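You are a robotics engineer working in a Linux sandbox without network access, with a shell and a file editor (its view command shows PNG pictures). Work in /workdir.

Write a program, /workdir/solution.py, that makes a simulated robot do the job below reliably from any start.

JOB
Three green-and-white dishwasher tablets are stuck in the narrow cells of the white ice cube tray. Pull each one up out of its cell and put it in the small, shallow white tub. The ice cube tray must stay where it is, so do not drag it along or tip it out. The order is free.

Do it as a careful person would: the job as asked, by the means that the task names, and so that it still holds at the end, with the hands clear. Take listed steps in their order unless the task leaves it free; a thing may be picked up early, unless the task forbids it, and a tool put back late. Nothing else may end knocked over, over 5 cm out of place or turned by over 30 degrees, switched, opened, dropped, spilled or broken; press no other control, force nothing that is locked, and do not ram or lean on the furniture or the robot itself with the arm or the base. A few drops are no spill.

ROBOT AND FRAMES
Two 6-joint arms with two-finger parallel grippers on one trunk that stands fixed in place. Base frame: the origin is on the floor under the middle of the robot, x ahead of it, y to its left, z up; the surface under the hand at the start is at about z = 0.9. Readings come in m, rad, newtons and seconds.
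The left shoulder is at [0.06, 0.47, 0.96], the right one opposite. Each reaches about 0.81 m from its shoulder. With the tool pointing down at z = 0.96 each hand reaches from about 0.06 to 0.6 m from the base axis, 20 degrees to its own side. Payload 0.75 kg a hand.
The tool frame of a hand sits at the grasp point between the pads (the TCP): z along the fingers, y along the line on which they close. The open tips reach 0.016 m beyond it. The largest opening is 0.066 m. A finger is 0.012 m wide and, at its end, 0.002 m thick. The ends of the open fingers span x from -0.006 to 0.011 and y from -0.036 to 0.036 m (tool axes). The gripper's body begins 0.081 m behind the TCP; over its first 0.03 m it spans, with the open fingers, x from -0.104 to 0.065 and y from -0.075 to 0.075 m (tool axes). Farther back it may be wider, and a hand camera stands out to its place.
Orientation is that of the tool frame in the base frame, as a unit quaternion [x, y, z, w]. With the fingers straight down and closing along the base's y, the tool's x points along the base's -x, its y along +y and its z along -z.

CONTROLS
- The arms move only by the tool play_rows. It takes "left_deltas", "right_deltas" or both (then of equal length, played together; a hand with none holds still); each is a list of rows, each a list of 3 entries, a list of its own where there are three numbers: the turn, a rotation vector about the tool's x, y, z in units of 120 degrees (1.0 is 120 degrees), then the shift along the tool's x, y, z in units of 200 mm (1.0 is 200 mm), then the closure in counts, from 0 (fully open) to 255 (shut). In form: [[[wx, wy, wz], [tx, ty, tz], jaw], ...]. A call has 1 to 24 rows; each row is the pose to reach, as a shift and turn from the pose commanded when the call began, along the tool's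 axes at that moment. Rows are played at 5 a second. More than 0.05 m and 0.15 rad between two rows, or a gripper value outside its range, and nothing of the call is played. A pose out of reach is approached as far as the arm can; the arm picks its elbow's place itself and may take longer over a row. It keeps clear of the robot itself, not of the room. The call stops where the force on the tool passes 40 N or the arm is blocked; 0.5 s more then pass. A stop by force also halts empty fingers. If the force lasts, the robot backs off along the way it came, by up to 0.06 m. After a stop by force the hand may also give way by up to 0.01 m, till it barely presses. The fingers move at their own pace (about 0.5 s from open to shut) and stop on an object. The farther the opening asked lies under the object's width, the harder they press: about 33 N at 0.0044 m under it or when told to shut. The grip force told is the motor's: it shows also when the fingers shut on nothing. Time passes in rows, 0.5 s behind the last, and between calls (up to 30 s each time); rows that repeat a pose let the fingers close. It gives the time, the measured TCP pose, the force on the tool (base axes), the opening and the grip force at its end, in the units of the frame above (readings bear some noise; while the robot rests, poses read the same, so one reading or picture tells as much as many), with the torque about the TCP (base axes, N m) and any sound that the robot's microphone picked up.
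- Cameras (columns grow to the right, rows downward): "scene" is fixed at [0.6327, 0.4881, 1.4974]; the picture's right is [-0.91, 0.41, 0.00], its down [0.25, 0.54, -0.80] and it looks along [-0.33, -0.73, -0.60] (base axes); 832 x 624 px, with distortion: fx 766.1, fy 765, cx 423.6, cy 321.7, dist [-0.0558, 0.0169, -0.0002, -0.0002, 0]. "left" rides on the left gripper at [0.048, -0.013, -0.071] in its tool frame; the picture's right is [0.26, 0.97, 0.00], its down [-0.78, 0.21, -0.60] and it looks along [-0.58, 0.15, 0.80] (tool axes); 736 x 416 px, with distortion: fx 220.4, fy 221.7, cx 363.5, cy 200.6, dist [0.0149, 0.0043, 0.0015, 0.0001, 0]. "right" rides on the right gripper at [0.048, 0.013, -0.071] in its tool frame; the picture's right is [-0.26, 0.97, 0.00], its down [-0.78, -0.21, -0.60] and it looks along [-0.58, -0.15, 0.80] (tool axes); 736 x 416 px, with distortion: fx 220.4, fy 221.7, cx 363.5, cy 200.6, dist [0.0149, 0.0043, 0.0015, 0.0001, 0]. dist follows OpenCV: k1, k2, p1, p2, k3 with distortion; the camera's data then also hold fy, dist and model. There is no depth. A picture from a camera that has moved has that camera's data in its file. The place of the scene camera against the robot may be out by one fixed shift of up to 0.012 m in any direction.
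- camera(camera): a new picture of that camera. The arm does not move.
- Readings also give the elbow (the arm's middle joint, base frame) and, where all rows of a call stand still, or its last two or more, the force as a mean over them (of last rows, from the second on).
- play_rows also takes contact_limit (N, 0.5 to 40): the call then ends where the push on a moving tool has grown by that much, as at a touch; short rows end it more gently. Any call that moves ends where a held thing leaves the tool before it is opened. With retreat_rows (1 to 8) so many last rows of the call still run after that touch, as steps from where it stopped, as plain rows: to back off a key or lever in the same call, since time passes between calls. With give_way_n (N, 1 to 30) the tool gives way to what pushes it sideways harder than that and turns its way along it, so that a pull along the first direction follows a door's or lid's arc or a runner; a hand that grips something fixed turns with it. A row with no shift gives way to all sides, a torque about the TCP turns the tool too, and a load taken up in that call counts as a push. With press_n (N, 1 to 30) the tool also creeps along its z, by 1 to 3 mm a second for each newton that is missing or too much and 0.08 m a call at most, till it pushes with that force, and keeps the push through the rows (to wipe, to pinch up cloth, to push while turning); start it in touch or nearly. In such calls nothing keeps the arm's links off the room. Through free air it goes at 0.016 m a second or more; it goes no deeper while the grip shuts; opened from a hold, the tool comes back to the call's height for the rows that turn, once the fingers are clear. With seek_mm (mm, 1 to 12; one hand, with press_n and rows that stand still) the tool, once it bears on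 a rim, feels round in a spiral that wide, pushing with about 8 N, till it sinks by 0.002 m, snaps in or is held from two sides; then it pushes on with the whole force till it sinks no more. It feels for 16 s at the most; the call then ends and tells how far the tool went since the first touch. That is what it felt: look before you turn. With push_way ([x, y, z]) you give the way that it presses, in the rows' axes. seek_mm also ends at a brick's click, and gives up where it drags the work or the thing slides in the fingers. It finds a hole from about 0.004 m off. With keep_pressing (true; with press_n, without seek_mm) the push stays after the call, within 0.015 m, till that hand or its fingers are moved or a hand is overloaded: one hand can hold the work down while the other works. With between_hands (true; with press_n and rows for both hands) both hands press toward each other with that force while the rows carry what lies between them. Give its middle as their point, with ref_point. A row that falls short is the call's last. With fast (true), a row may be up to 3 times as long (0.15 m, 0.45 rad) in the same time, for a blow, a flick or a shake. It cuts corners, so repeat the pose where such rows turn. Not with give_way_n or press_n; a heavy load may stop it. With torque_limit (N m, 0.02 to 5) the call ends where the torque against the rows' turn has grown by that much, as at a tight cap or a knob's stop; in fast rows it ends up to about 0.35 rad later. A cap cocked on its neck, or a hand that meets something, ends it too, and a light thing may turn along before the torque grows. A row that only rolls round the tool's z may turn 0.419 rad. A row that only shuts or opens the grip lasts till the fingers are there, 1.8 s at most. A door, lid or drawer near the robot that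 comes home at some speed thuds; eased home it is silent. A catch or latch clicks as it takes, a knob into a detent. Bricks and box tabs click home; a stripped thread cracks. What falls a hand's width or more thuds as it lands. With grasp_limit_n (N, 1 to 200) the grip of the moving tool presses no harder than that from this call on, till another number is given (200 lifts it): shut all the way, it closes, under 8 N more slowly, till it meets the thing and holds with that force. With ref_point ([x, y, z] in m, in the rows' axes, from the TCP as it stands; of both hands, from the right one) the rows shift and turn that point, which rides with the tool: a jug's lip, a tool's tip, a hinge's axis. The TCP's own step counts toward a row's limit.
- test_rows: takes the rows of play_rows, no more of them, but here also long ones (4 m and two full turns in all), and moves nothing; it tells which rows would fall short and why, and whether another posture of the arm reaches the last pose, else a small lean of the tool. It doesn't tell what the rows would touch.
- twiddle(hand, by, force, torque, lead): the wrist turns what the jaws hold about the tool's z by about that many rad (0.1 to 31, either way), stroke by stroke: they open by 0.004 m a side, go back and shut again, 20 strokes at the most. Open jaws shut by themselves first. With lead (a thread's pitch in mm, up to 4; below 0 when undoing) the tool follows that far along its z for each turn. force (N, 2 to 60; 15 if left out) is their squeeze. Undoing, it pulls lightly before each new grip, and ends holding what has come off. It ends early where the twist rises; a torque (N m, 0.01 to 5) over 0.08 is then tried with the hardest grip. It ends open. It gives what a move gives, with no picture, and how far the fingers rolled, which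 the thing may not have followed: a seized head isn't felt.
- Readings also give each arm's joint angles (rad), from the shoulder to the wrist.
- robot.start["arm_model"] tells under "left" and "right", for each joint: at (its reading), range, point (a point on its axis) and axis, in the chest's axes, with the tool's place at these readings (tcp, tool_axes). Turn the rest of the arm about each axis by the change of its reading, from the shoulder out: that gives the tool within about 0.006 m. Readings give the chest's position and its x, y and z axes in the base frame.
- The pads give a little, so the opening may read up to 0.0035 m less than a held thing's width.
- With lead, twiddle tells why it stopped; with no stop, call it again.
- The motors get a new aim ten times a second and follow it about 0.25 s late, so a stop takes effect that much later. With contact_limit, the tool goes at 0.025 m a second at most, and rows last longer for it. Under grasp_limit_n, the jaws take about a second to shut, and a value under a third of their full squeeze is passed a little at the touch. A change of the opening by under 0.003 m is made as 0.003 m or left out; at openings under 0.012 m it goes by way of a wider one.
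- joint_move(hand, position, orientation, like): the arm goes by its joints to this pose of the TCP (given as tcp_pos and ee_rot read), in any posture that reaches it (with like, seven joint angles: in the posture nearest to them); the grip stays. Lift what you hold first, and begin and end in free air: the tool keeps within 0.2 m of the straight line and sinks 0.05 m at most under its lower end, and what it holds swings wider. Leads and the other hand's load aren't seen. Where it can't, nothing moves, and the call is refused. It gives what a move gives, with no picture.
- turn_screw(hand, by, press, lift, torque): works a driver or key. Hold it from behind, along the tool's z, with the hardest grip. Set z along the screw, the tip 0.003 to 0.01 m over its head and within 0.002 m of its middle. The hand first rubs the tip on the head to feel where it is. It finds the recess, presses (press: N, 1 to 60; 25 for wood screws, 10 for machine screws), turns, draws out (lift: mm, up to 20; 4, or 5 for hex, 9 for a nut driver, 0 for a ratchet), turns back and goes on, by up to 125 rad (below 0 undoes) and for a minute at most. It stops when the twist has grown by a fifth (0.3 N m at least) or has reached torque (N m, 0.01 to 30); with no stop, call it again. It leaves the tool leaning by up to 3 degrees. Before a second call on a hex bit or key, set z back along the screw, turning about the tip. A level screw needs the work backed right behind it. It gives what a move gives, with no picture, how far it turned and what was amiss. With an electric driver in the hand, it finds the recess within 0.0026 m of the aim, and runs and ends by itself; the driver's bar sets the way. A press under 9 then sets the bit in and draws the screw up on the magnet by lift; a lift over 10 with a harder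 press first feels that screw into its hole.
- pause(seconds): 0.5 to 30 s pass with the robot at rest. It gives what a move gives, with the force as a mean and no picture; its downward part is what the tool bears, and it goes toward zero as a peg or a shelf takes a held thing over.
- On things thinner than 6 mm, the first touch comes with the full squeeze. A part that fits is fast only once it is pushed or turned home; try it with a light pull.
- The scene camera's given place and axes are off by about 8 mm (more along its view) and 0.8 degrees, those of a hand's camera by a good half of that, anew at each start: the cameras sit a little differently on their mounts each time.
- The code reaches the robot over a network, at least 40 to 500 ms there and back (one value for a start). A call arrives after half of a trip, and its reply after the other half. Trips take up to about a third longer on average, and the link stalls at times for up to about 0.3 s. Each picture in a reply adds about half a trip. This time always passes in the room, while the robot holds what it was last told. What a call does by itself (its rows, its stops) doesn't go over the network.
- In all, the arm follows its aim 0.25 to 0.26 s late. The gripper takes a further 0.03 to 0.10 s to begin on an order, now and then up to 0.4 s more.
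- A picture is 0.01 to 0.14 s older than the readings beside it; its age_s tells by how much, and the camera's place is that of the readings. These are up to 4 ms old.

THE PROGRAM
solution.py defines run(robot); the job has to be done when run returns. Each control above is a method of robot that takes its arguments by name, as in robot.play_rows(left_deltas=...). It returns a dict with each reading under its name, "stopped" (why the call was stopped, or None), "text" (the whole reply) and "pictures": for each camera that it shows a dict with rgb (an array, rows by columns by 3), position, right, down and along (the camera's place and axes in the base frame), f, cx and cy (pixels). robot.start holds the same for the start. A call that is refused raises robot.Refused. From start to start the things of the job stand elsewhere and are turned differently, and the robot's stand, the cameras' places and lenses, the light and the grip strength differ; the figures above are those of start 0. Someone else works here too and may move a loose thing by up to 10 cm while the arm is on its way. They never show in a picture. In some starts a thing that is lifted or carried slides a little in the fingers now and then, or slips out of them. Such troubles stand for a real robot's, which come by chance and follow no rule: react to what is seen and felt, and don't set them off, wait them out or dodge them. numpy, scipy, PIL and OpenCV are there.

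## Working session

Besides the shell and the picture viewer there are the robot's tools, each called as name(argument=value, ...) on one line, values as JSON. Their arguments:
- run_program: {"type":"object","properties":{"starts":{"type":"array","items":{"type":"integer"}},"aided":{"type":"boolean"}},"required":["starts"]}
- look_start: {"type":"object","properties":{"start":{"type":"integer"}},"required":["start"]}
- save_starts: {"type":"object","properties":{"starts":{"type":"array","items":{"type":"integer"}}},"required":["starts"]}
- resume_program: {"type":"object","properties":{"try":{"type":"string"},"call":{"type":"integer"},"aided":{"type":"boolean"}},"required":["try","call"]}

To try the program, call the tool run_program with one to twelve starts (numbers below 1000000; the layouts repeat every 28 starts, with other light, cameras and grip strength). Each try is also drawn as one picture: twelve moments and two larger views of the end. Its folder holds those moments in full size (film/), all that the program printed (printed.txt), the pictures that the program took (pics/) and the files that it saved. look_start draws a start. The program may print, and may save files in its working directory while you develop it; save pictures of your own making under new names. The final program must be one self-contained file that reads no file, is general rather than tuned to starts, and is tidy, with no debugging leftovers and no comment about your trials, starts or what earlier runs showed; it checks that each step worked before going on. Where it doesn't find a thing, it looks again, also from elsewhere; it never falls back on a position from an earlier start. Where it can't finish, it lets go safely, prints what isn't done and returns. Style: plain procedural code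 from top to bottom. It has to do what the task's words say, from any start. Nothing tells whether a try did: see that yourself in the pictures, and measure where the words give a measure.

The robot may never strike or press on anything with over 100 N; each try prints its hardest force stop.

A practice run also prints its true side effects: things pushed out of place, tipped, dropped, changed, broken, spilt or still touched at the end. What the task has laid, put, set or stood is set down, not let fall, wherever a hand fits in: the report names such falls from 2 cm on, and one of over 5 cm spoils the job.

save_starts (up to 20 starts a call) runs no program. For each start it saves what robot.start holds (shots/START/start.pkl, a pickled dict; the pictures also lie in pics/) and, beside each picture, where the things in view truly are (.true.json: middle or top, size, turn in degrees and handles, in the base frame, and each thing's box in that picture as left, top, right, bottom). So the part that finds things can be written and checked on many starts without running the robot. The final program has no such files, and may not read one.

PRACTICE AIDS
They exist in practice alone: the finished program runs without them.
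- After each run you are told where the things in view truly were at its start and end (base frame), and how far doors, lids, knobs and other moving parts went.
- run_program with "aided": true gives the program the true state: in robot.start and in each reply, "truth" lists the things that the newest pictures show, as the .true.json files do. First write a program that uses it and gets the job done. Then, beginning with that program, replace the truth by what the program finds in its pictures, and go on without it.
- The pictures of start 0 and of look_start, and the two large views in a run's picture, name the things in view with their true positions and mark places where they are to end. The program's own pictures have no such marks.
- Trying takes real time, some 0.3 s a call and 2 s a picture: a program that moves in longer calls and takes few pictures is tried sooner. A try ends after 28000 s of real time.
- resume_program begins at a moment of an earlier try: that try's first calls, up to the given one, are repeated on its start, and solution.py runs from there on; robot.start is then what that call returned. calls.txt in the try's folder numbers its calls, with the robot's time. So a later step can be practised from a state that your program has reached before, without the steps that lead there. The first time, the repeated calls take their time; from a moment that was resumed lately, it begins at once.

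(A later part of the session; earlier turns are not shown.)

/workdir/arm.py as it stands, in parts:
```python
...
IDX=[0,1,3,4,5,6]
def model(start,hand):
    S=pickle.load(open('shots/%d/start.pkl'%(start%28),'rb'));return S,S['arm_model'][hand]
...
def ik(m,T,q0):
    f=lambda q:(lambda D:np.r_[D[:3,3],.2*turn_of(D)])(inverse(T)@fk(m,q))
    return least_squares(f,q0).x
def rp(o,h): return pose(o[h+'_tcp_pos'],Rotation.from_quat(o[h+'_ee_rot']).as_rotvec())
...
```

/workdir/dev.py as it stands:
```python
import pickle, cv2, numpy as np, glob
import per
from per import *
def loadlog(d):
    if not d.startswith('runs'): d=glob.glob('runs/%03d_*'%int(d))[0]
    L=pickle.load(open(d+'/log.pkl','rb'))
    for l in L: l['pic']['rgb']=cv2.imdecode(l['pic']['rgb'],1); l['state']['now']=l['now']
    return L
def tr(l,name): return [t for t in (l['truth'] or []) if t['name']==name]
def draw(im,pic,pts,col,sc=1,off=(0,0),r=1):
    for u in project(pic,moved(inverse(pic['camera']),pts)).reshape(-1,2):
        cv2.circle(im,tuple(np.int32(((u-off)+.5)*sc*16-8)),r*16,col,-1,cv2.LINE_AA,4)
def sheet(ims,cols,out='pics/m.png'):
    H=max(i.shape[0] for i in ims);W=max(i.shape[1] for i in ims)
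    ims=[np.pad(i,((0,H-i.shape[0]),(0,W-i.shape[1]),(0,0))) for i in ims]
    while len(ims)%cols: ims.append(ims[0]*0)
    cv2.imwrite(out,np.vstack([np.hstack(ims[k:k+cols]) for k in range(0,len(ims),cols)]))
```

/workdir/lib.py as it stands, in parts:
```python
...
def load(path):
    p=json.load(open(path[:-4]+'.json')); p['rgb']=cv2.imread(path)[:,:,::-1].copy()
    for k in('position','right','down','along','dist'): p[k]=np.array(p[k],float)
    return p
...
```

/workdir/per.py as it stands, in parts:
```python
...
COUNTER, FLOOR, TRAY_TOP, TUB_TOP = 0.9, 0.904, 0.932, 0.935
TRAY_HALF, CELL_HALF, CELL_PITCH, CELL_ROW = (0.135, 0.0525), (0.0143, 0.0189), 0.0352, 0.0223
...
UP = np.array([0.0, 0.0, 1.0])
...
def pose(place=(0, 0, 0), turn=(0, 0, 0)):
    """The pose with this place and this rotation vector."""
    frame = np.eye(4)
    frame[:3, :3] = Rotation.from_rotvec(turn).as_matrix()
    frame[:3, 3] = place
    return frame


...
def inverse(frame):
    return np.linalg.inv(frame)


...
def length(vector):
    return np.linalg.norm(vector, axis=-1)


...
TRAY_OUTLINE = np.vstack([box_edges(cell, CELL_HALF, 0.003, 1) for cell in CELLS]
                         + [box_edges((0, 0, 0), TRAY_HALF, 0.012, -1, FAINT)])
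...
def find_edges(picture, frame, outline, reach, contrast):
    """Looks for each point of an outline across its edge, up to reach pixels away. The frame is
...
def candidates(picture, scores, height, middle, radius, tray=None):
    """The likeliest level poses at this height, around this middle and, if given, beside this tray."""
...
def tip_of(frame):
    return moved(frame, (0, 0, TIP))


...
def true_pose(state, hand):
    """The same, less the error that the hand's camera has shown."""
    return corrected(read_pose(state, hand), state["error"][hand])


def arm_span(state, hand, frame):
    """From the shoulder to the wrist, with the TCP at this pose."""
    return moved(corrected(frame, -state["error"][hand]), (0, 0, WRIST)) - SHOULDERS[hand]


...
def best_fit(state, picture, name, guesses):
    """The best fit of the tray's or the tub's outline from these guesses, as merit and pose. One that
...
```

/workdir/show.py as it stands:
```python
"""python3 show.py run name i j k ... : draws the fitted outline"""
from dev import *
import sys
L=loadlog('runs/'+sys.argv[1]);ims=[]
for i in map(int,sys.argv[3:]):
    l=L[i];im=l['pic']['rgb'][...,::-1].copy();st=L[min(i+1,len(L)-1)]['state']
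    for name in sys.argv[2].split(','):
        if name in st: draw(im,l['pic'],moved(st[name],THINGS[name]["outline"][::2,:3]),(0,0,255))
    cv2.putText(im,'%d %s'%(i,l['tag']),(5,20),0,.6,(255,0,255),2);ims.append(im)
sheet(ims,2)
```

View /workdir/runs/015_start23/film.png

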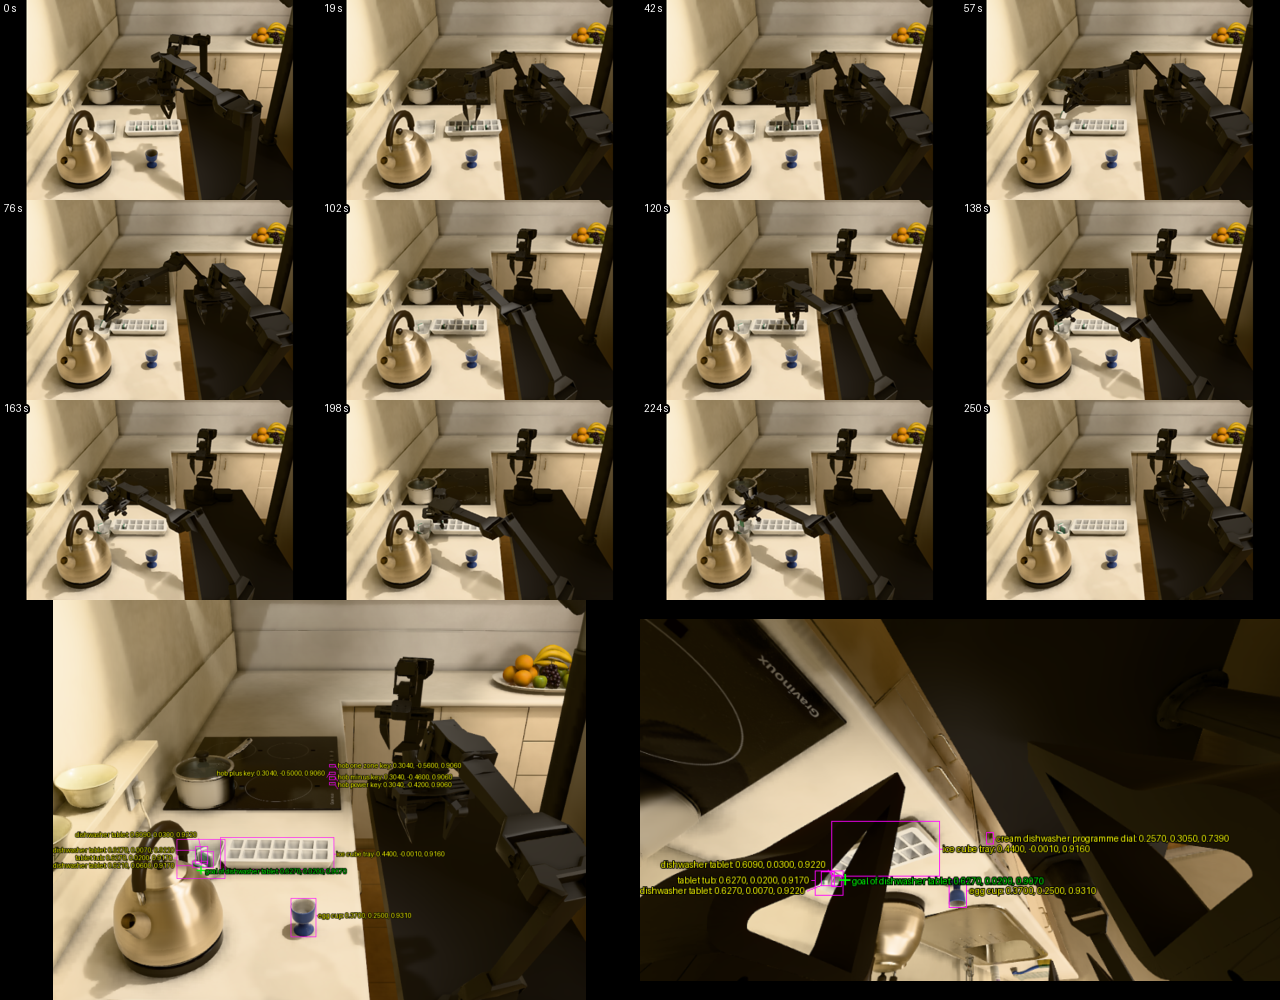

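```bash
cd /workdir && cat > calls.py <<'E'
"""python3 calls.py run fromLog toLog: true tip after each call"""
from dev import *
import sys
d='runs/'+sys.argv[1];a,b=int(sys.argv[2]),int(sys.argv[3]);L=loadlog(d);C=pickle.load(open(d+'/calls.pkl','rb'))
for n,i,k,o in C:
    if a<=i<=b:
        h='left' if 'left_deltas' in k else 'right';st=dict(L[min(i,len(L)-1)]['state'],now=o);f=true_pose(st,h);rows=k[h+'_deltas']
        print(n,i,h[0],len(rows),'tip',1000*tip_of(f),'lean %.0f'%np.degrees(np.arccos(-f[2,2])),'ask %.0f'%(200*length(np.array(rows[-1][1]))),'F',np.round(o[h+'_wrist_force']),'q',np.round(np.array(o[h+'_joint angles'])[[0,1,3,5]]*1000),'w%.1f'%(1000*o[h+'_gripper_width']),'span %.0f'%(1000*length(arm_span(st,h,f))),o['stopped'] or '')
for i in range(a,min(b+1,len(L))):
    print(i,L[i]['tag'],'err',1000*L[i]['state']['error'][h][:3],np.degrees(L[i]['state']['error'][h][3:]),['%d/%d/%d'%tuple(np.round(np.array(t['centre'])*1000)) for t in tr(L[i],'dishwasher tablet')])
E
python3 calls.py 015_start23 7 9
```

```text
29 7 r 3 tip [373.5  26.8 937.7] lean 17 ask 0 F [-1. -2.  3.] q [ 937.  714.  871. 1349.] w14.1 span 572 
30 7 r 1 tip [373.2  26.4 937.8] lean 17 ask 3 F [-14. -18.  -5.] q [ 937.  714.  869. 1353.] w14.1 span 572 
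31 7 r 1 tip [373.3  26.8 943.2] lean 17 ask 3 F [-15. -22.  -7.] q [ 937.  716.  852. 1367.] w14.1 span 573 
32 7 r 1 tip [373.3  27.2 947. ] lean 17 ask 3 F [-16. -23.  -7.] q [ 937.  716.  840. 1379.] w14.1 span 575 
33 7 r 1 tip [372.8  27.  947. ] lean 17 ask 3 F [-2. -3. -1.] q [ 937.  716.  838. 1382.] w14.1 span 575 
34 7 r 1 tip [372.3  27.9 948.9] lean 17 ask 3 F [-14. -20.  -7.] q [ 941.  716.  831. 1386.] w14.1 span 576 
35 7 r 1 tip [372.   27.4 950.8] lean 17 ask 3 F [-13. -18.  -6.] q [ 941.  716.  824. 1395.] w14.1 span 576 
36 7 r 1 tip [372.5  28.4 957.2] lean 17 ask 3 F [-16. -22.  -7.] q [ 941.  716.  803. 1410.] w14.1 span 578 
38 8 r 1 tip [372.5  28.7 961.4] lean 18 ask 3 F [-17. -22.  -8.] q [ 941.  717.  787. 1422.] w14.1 span 580 
39 8 r 1 tip [372.8  28.7 963.7] lean 18 ask 3 F [-4. -6. -1.] q [ 941.  717.  778. 1429.] w14.1 span 580 
40 8 r 1 tip [372.1  28.8 967. ] lean 18 ask 3 F [-17. -22.  -7.] q [ 941.  717.  768. 1442.] w14.1 span 581 
41 8 r 1 tip [372.   28.1 968.8] lean 17 ask 3 F [-16. -21.  -8.] q [ 941.  717.  761. 1449.] w14.1 span 582 
42 8 r 1 tip [372.   28.6 973.8] lean 18 ask 3 F [-17. -22.  -8.] q [ 941.  719.  744. 1461.] w14.1 span 583 
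43 8 r 2 tip [371.3  28.2 992.3] lean 18 ask 18 F [-20. -24. -10.] q [ 941.  731.  658. 1532.] w14.1 span 590 
44 8 r 11 tip [558.2 -14.9 996.6] lean 40 ask 185 F [-22. -18.  -6.] q [738. 707. 817. 942.] w14.1 span 577 
7 pull_out err [0.  0.  1.4] [ 1.  -1.3  0. ] ['444/27/922', '372/25/941', '303/21/922']
8 sight_tub err [0.  0.  1.4] [ 1.  -1.3  0. ] ['509/14/922', '560/-13/980', '374/19/922']
9 sight_tub err [0.  0.  1.4] [ 1.  -1.3  0. ] ['509/14/922', '560/-13/981', '374/19/922']
```

```bash
cd /workdir && cat arm.py | head -40; python3 show.py 015_start25 tub 9 10 11 12 18 19
```

```text
from dev import *
from scipy.optimize import least_squares
np.set_printoptions(suppress=True,precision=1,linewidth=200)
IDX=[0,1,3,4,5,6]
def model(start,hand):
    S=pickle.load(open('shots/%d/start.pkl'%(start%28),'rb'));return S,S['arm_model'][hand]
def fk(m,q):
    T=np.eye(4)
    for i,a in zip(IDX,q):
        p=np.array(m['point'][i]);T=T@pose(p,(a-m['at'][i])*unit(np.array(m['axis'][i])))@pose(-p)
    E=pose(m['tcp'],Rotation.from_matrix(np.array(m['tool_axes']).T).as_rotvec())
    return pose((0,0,.96))@T@E
def ik(m,T,q0):
    f=lambda q:(lambda D:np.r_[D[:3,3],.2*turn_of(D)])(inverse(T)@fk(m,q))
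    return least_squares(f,q0).x
def rp(o,h): return pose(o[h+'_tcp_pos'],Rotation.from_quat(o[h+'_ee_rot']).as_rotvec())
if __name__=='__main__':
    import sys
    d,h=sys.argv[1],sys.argv[2];a,b=int(sys.argv[3]),int(sys.argv[4])
    S,m=model(int(d.split('start')[1]),h)
    C=pickle.load(open('runs/%s/calls.pkl'%d,'rb'))
    cmd=rp(S,h);last=S
    for n,li,k,o in C:
        if h+'_deltas' not in k: continue
        r=k[h+'_deltas'][-1];D=pose(np.array(r[1])*.2,np.array(r[0])*np.radians(120))
        cmd=cmd@D;q=np.array(o[h+'_joint angles'])[IDX];ql=np.array(last[h+'_joint angles'])[IDX]
        want=ik(m,rp(last,h)@D,ql)-ik(m,rp(last,h),ql)
        if a<=n<=b:
            print(n,len(k[h+'_deltas']),'q3 %.2f'%q[2],'cmd-read',1000*(cmd-rp(o,h))[:3,3],'dq',(1000*(ik(m,cmd,q)-q)).round(),'asked',(1000*want).round(),'went',(1000*(q-ql)).round())
        last=o
```

View /workdir/pics/m.png

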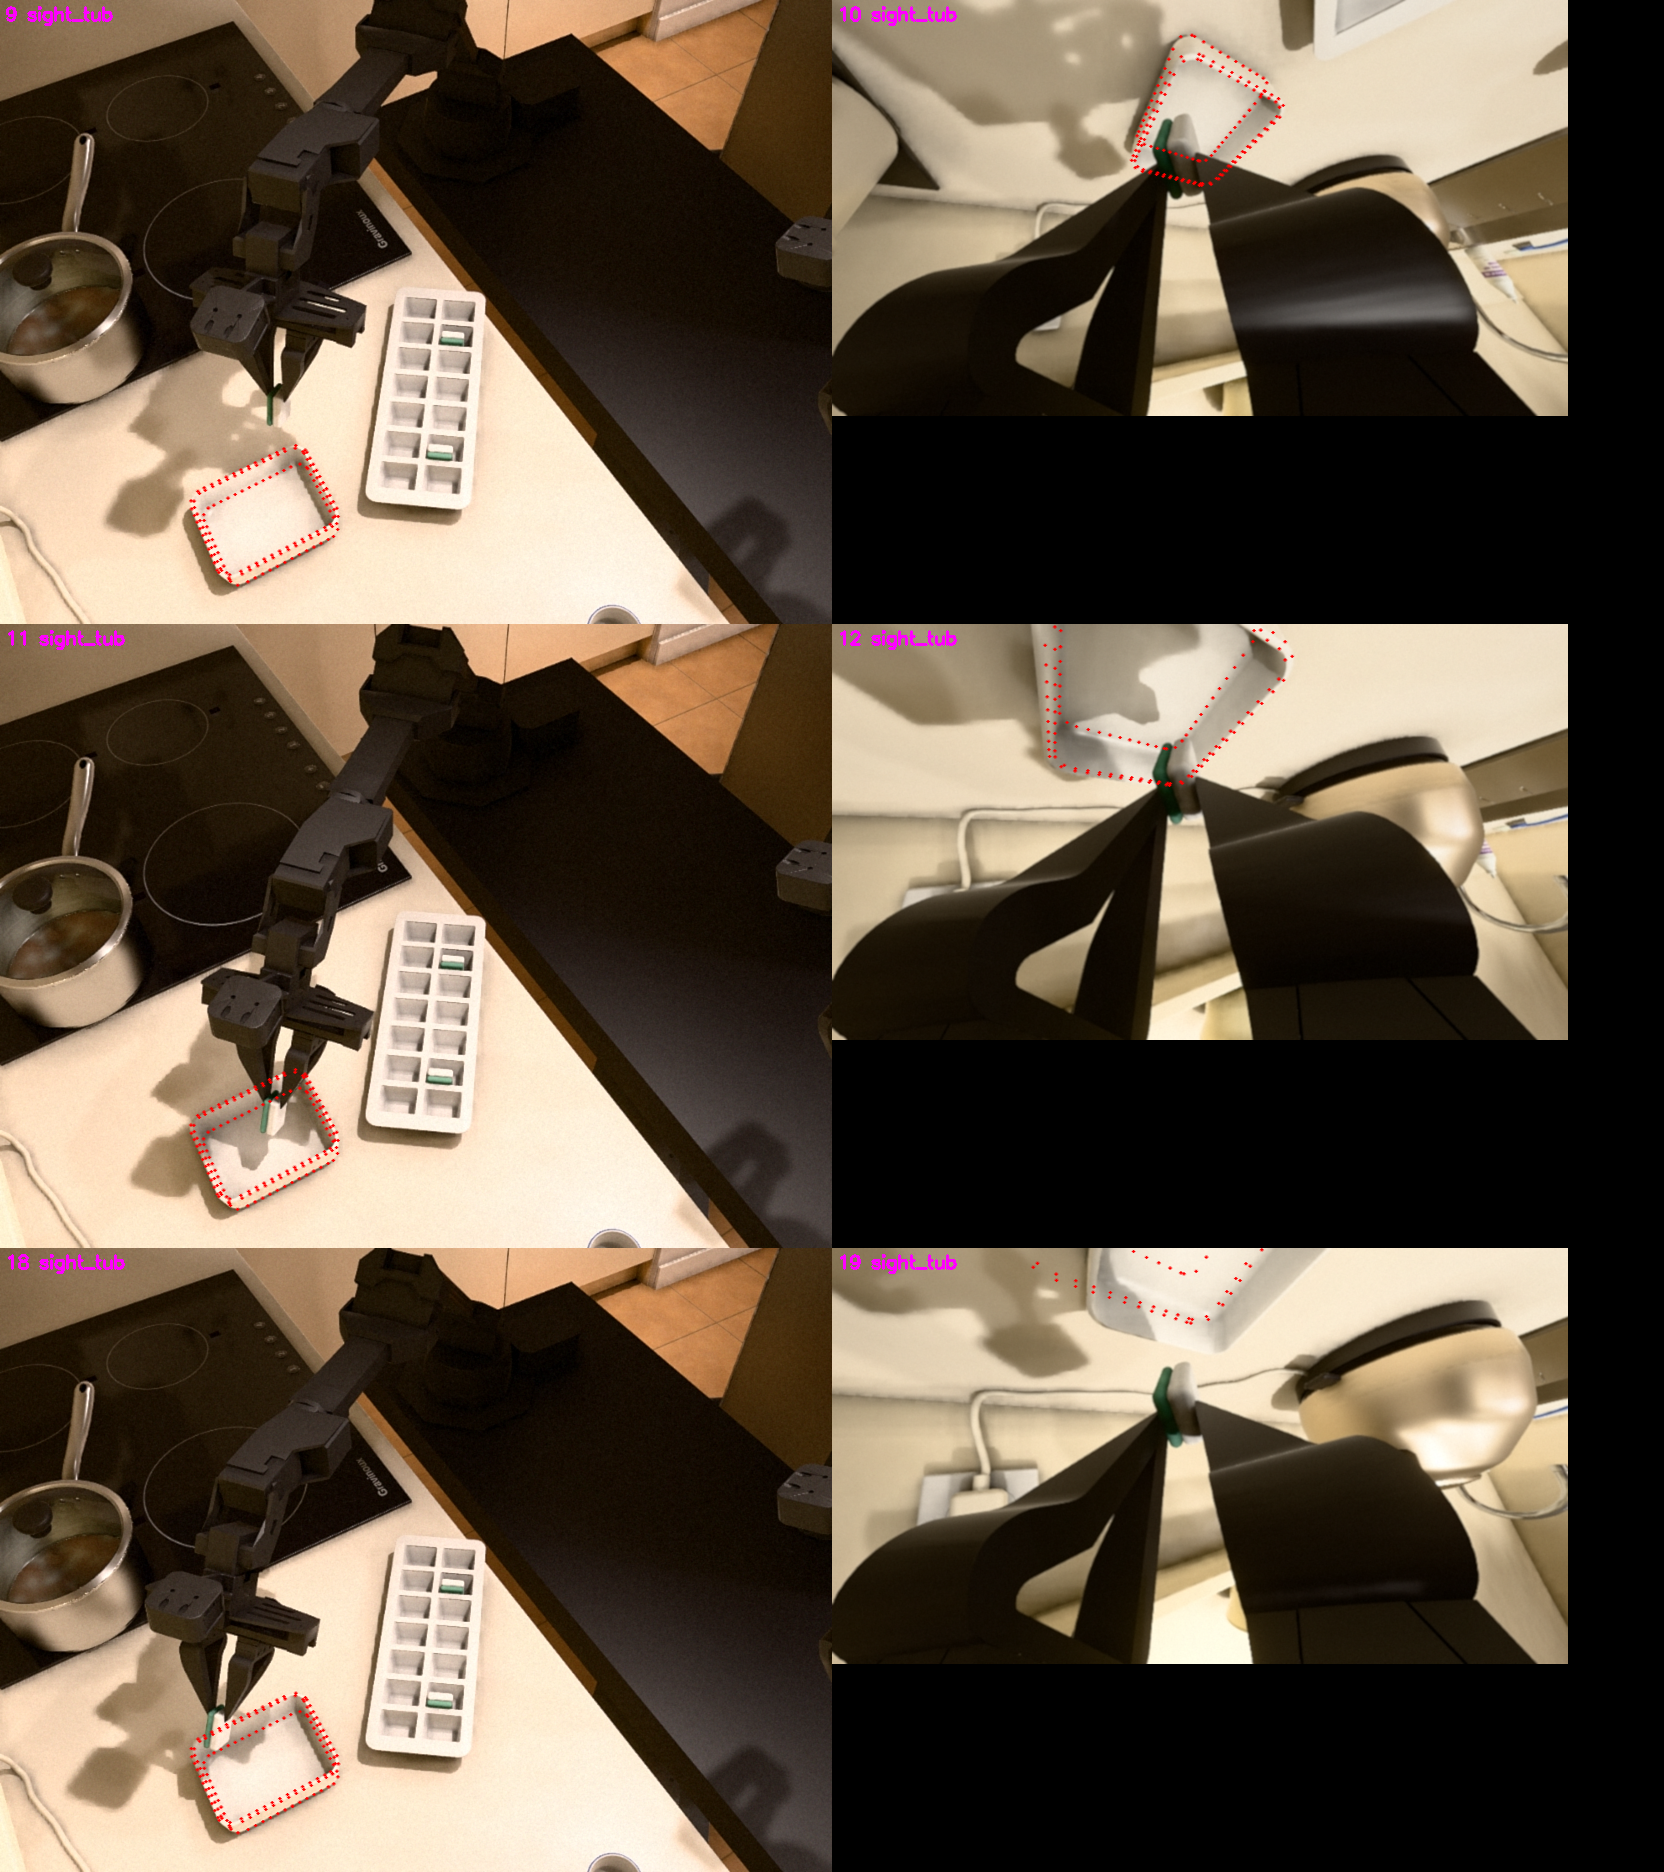

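```bash
cd /workdir && cat > disc.py <<'E'
"""per picture: state's tub/tray minus truth, hand's tip error (from held tablet)"""
from dev import *
import sys
d=sys.argv[1];a,b=int(sys.argv[2]),int(sys.argv[3]);L=loadlog('runs/'+d)
for i in range(a,min(b,len(L)-2)+1):
    l=L[i];st=dict(L[i+1]['state'],now=l['now']);o='%d %s %s'%(i,l['tag'],l['cam'][0])
    for n,t in(('tray','ice cube tray'),('tub','tablet tub')):
        T=tr(l,t)
        if T and n in st:o+=' %s %s a%.0f'%(n,(1000*(st[n][:2,3]-T[0]['centre'][:2])).round(),(np.degrees(np.arctan2(st[n][1,0],st[n][0,0]))-T[0]['yaw']+90)%180-90)
    if l['state'].get('held') is not None and l['tag'] in('sight_tub','lower_into_tub'):
        e=(true_pose(st,st['hand'])@l['state']['held'])[:3,3];o+=' held %s'%min(((1000*(e-t['centre'])).round() for t in tr(l,'dishwasher tablet')),key=length)
    print(o,'shift',(1000*st['scene_shift'][:3,3]).round(),'err',*[np.r_[1000*e[2],np.degrees(e[3:5])] for e in st['error'].values()])
E
python3 disc.py 015_start25 0 19; python3 - <<'E'
from arm import *
S,m=model(23,'right')
print(np.array(m['point']).round(3)*1000,m['tcp'])
C=pickle.load(open('runs/015_start23/calls.pkl','rb'))
last=[c for c in C if c[0]==43][0][3];k=[c for c in C if c[0]==44][0][2]
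q=np.array(last['right_joint angles'])[IDX]
for r in k['right_deltas']:
    D=pose(np.array(r[1])*.2,np.array(r[0])*np.radians(120));q=ik(m,rp(last,'right')@D,q);print((1000*q[1:3]).round(),end=' ')
E
```

```text
0 survey s tray [-16.   3.] a1 tub [-16.   5.] a0 shift [ 18.   3. -28.] err [0. 0. 0.] [0. 0. 0.]
1 look_from r tray [-16.   3.] a1 tub [-16.   5.] a0 shift [ 18.   3. -28.] err [0. 0. 0.] [0. 0. 0.]
2 sight_tablet r tray [-26. -15.] a-1 tub [-26. -13.] a0 shift [  8. -15. -28.] err [3.5 0.9 5.7] [0. 0. 0.]
3 sight_tablet r tray [-26. -14.] a-0 tub [-26. -13.] a0 shift [  8. -15. -28.] err [0.6 0.3 5.6] [0. 0. 0.]
4 sight_tablet r tray [-26. -14.] a-0 tub [-26. -13.] a0 shift [  8. -15. -28.] err [1.2 0.1 5.6] [0. 0. 0.]
5 sight_tablet r tray [-26. -14.] a0 tub [-26. -13.] a0 shift [  8. -15. -28.] err [1.3 0.1 5.6] [0. 0. 0.]
6 pull_out r tray [-24. -11.] a-1 tub [-26. -13.] a0 shift [  8. -15. -28.] err [1.3 0.1 5.6] [0. 0. 0.]
7 sight_tub s tray [-24. -11.] a-1 tub [-26. -13.] a0 held [-1. 13.  4.] shift [  8. -15. -28.] err [1.3 0.1 5.6] [0. 0. 0.]
8 sight_tub r tray [-24. -11.] a-1 tub [-26. -13.] a0 held [-1. 13.  4.] shift [  8. -15. -28.] err [1.3 0.1 5.6] [0. 0. 0.]
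9 sight_tub s tray [-24. -11.] a-1 tub [-26. -13.] a0 held [-1. 13.  6.] shift [  8. -15. -28.] err [1.3 0.1 5.6] [0. 0. 0.]
10 sight_tub r tray [-24. -11.] a-1 tub [-1. 11.] a-1 held [-1. 13.  3.] shift [  8. -15. -28.] err [-1.4  0.6  5.1] [0. 0. 0.]
11 sight_tub s tray [-24. -11.] a-1 tub [-26. -13.] a0 held [-5. 16.  5.] shift [  8. -15. -28.] err [-1.4  0.6  5.1] [0. 0. 0.]
12 sight_tub r tray [-24. -11.] a-1 tub [-6. 18.] a-1 held [-5. 16.  3.] shift [  8. -15. -28.] err [-3.8  1.2  4.9] [0. 0. 0.]
13 lower_into_tub s tray [-24. -11.] a-1 tub [-6. 18.] a-1 held [-6. 17.  3.] shift [  8. -15. -28.] err [-3.8  1.2  4.9] [0. 0. 0.]
14 sight_tub s tray [-24. -11.] a-1 tub [-27. -14.] a0 held [-1. 14.  0.] shift [  8. -15. -28.] err [-3.8  1.2  4.9] [0. 0. 0.]
15 sight_tub r tray [-24. -11.] a-1 tub [-27. -14.] a0 held [-1. 14.  0.] shift [  8. -15. -28.] err [-3.8  1.2  4.9] [0. 0. 0.]
16 sight_tub s tray [-24. -11.] a-1 tub [-27. -13.] a0 held [-0. 13.  0.] shift [  8. -15. -28.] err [-3.8  1.2  4.9] [0. 0. 0.]
17 sight_tub r tray [-24. -11.] a-1 tub [-1. 11.] a-1 held [-0. 13.  2.] shift [  8. -15. -28.] err [-2.1  1.   5.3] [0. 0. 0.]
18 sight_tub s tray [-24. -11.] a-1 tub [-27. -14.] a1 held [-5. 15.  5.] shift [  8. -15. -28.] err [-2.1  1.   5.3] [0. 0. 0.]
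19 sight_tub r tray [-24. -11.] a-1 tub [-27. -14.] a1 held [-5. 15.  5.] shift [  8. -15. -28.] err [-2.1  1.   5.3] [0. 0. 0.]
[[  60. -470.  -48.]
 [  60. -470.    0.]
 [  60. -470.    0.]
 [ 123. -361.  279.]
 [ 220. -195.  334.]
 [ 268. -112.  361.]
 [ 268. -113.  256.]] [0.267, -0.1135, 0.1615]
[705. 712.] [686. 756.] [671. 790.] [662. 817.] [658. 836.] [658. 847.] [663. 852.] [673. 848.] [688. 836.] [708. 814.] [708. 814.] 
```

```bash
cd /workdir && cat > cells.py <<'E'
from dev import *
import sys,glob
from multiprocessing import Pool
def job(d):
    L=loadlog(d);o=[]
    for i,l in enumerate(L[:-1]):
        if l['cam']=='scene' or not(l['tag']=='look_from' or l['tag']=='sight_tablet' and L[i-1]['tag']!='sight_tablet'): continue
        t=tr(l,'ice cube tray')
        if not t: continue
        T=pose(np.r_[t[0]['centre'][:2],TRAY_TOP],np.radians(t[0]['yaw'])*UP);pic=dict(l['pic']);st={}
        G=[T]+candidates(pic,tray_scores,TRAY_TOP,T[:2,3],.03)
        m,f=best_fit(st,pic,'tray',G)
        if f is None: o.append((d[5:],i,l['tag'],None));continue
        M=[best_fit(st,pic,'tray',[f@pose((k*CELL_PITCH,0,0))]) for k in(-2,-1,0,1,2)]
        # error at the tip height
        tilt=np.cross(f[:3,2],UP);pv=tip_of(true_pose(l['state'],l['cam']));ch=pose(pv,tilt)@pose(-pv)
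        e=[length(((ch@x[1])-T)[:2,3]) if x[1] is not None else 1 for x in M];k=int(np.argmin(e))
        o.append((d[5:],i,l['tag'],M[k][0],max(x[0] for j,x in enumerate(M) if j!=k),1000*e[k]))
    return o
if __name__=='__main__':
    with Pool(2) as p: R=sum(p.map(job,sorted(glob.glob('runs/01[25]_*'))),[])
    for tag in('look_from','sight_tablet'):
        Q=[r for r in R if r[2]==tag];print(tag,len(Q),[r[:2] for r in Q if r[3] is None]);Q=[r for r in Q if r[3] is not None]
        print(' merit',np.percentile([100*r[3] for r in Q],[0,10,50]),'margin',np.percentile([100*(r[3]-r[4]) for r in Q],[0,5,10,25,50,90]),'err',np.percentile([r[5] for r in Q],[50,90,100]))
        for r in sorted(Q,key=lambda r:r[3]-r[4])[:5]:print('  ',r[:2],'%.2f %.2f %.0f'%r[3:])
E
OMP_NUM_THREADS=1 python3 cells.py
```

```text
look_from 32 []
 merit [76.  82.7 90.8] margin [ 2.8  3.8  5.   7.5 12.5 16.5] err [ 5.6 13.6 18.1]
   ('015_start17', 14) 0.93 0.90 2
   ('015_start17', 44) 0.91 0.88 2
   ('012_start17', 1) 0.91 0.87 11
   ('015_start17', 15) 0.81 0.76 2
   ('012_start20', 1) 0.90 0.85 3
sight_tablet 56 []
 merit [80.  83.1 89.2] margin [-4.7 -1.9 -0.8  5.8  9.3 13.6] err [ 6.5 11.7 13.6]
   ('015_start25', 159) 0.86 0.91 11
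   ('015_start25', 143) 0.88 0.91 11
   ('015_start25', 79) 0.90 0.92 11
   ('015_start25', 95) 0.90 0.92 11
   ('015_start25', 111) 0.90 0.92 11
```

```bash
cd /workdir && python3 - <<'E'
from dev import *
L=loadlog('runs/015_start25');ims=[]
for i in (2,):
    l=L[i];t=tr(l,'ice cube tray');pic=dict(l['pic'])
    T=pose(np.r_[t[0]['centre'][:2],TRAY_TOP],np.radians(t[0]['yaw'])*UP)
    m,f=best_fit({},pic,'tray',[T]+candidates(pic,tray_scores,TRAY_TOP,T[:2,3],.03))
    for k in(-1,0,1):
        m,g=best_fit({},pic,'tray',[f@pose((k*CELL_PITCH,0,0))])
        px,ac,sh,w,shown=find_edges(pic,inverse(pic['camera'])@g,TRAY_OUTLINE,2,.05);on=(w>.3)&(abs(sh)<1)
        im=pic['rgb'][...,::-1].copy()
        for p,s,o in zip(px,shown,on):
            if s: cv2.circle(im,tuple(np.int32(p)),1,(0,200,0) if o else (0,0,255),-1)
        cv2.putText(im,'%.2f on %d shown %d'%(m,on.sum(),shown.sum()),(5,400),0,.7,(255,0,255),2);ims.append(im)
sheet(ims,2)
E
```

```text
(no output)
```

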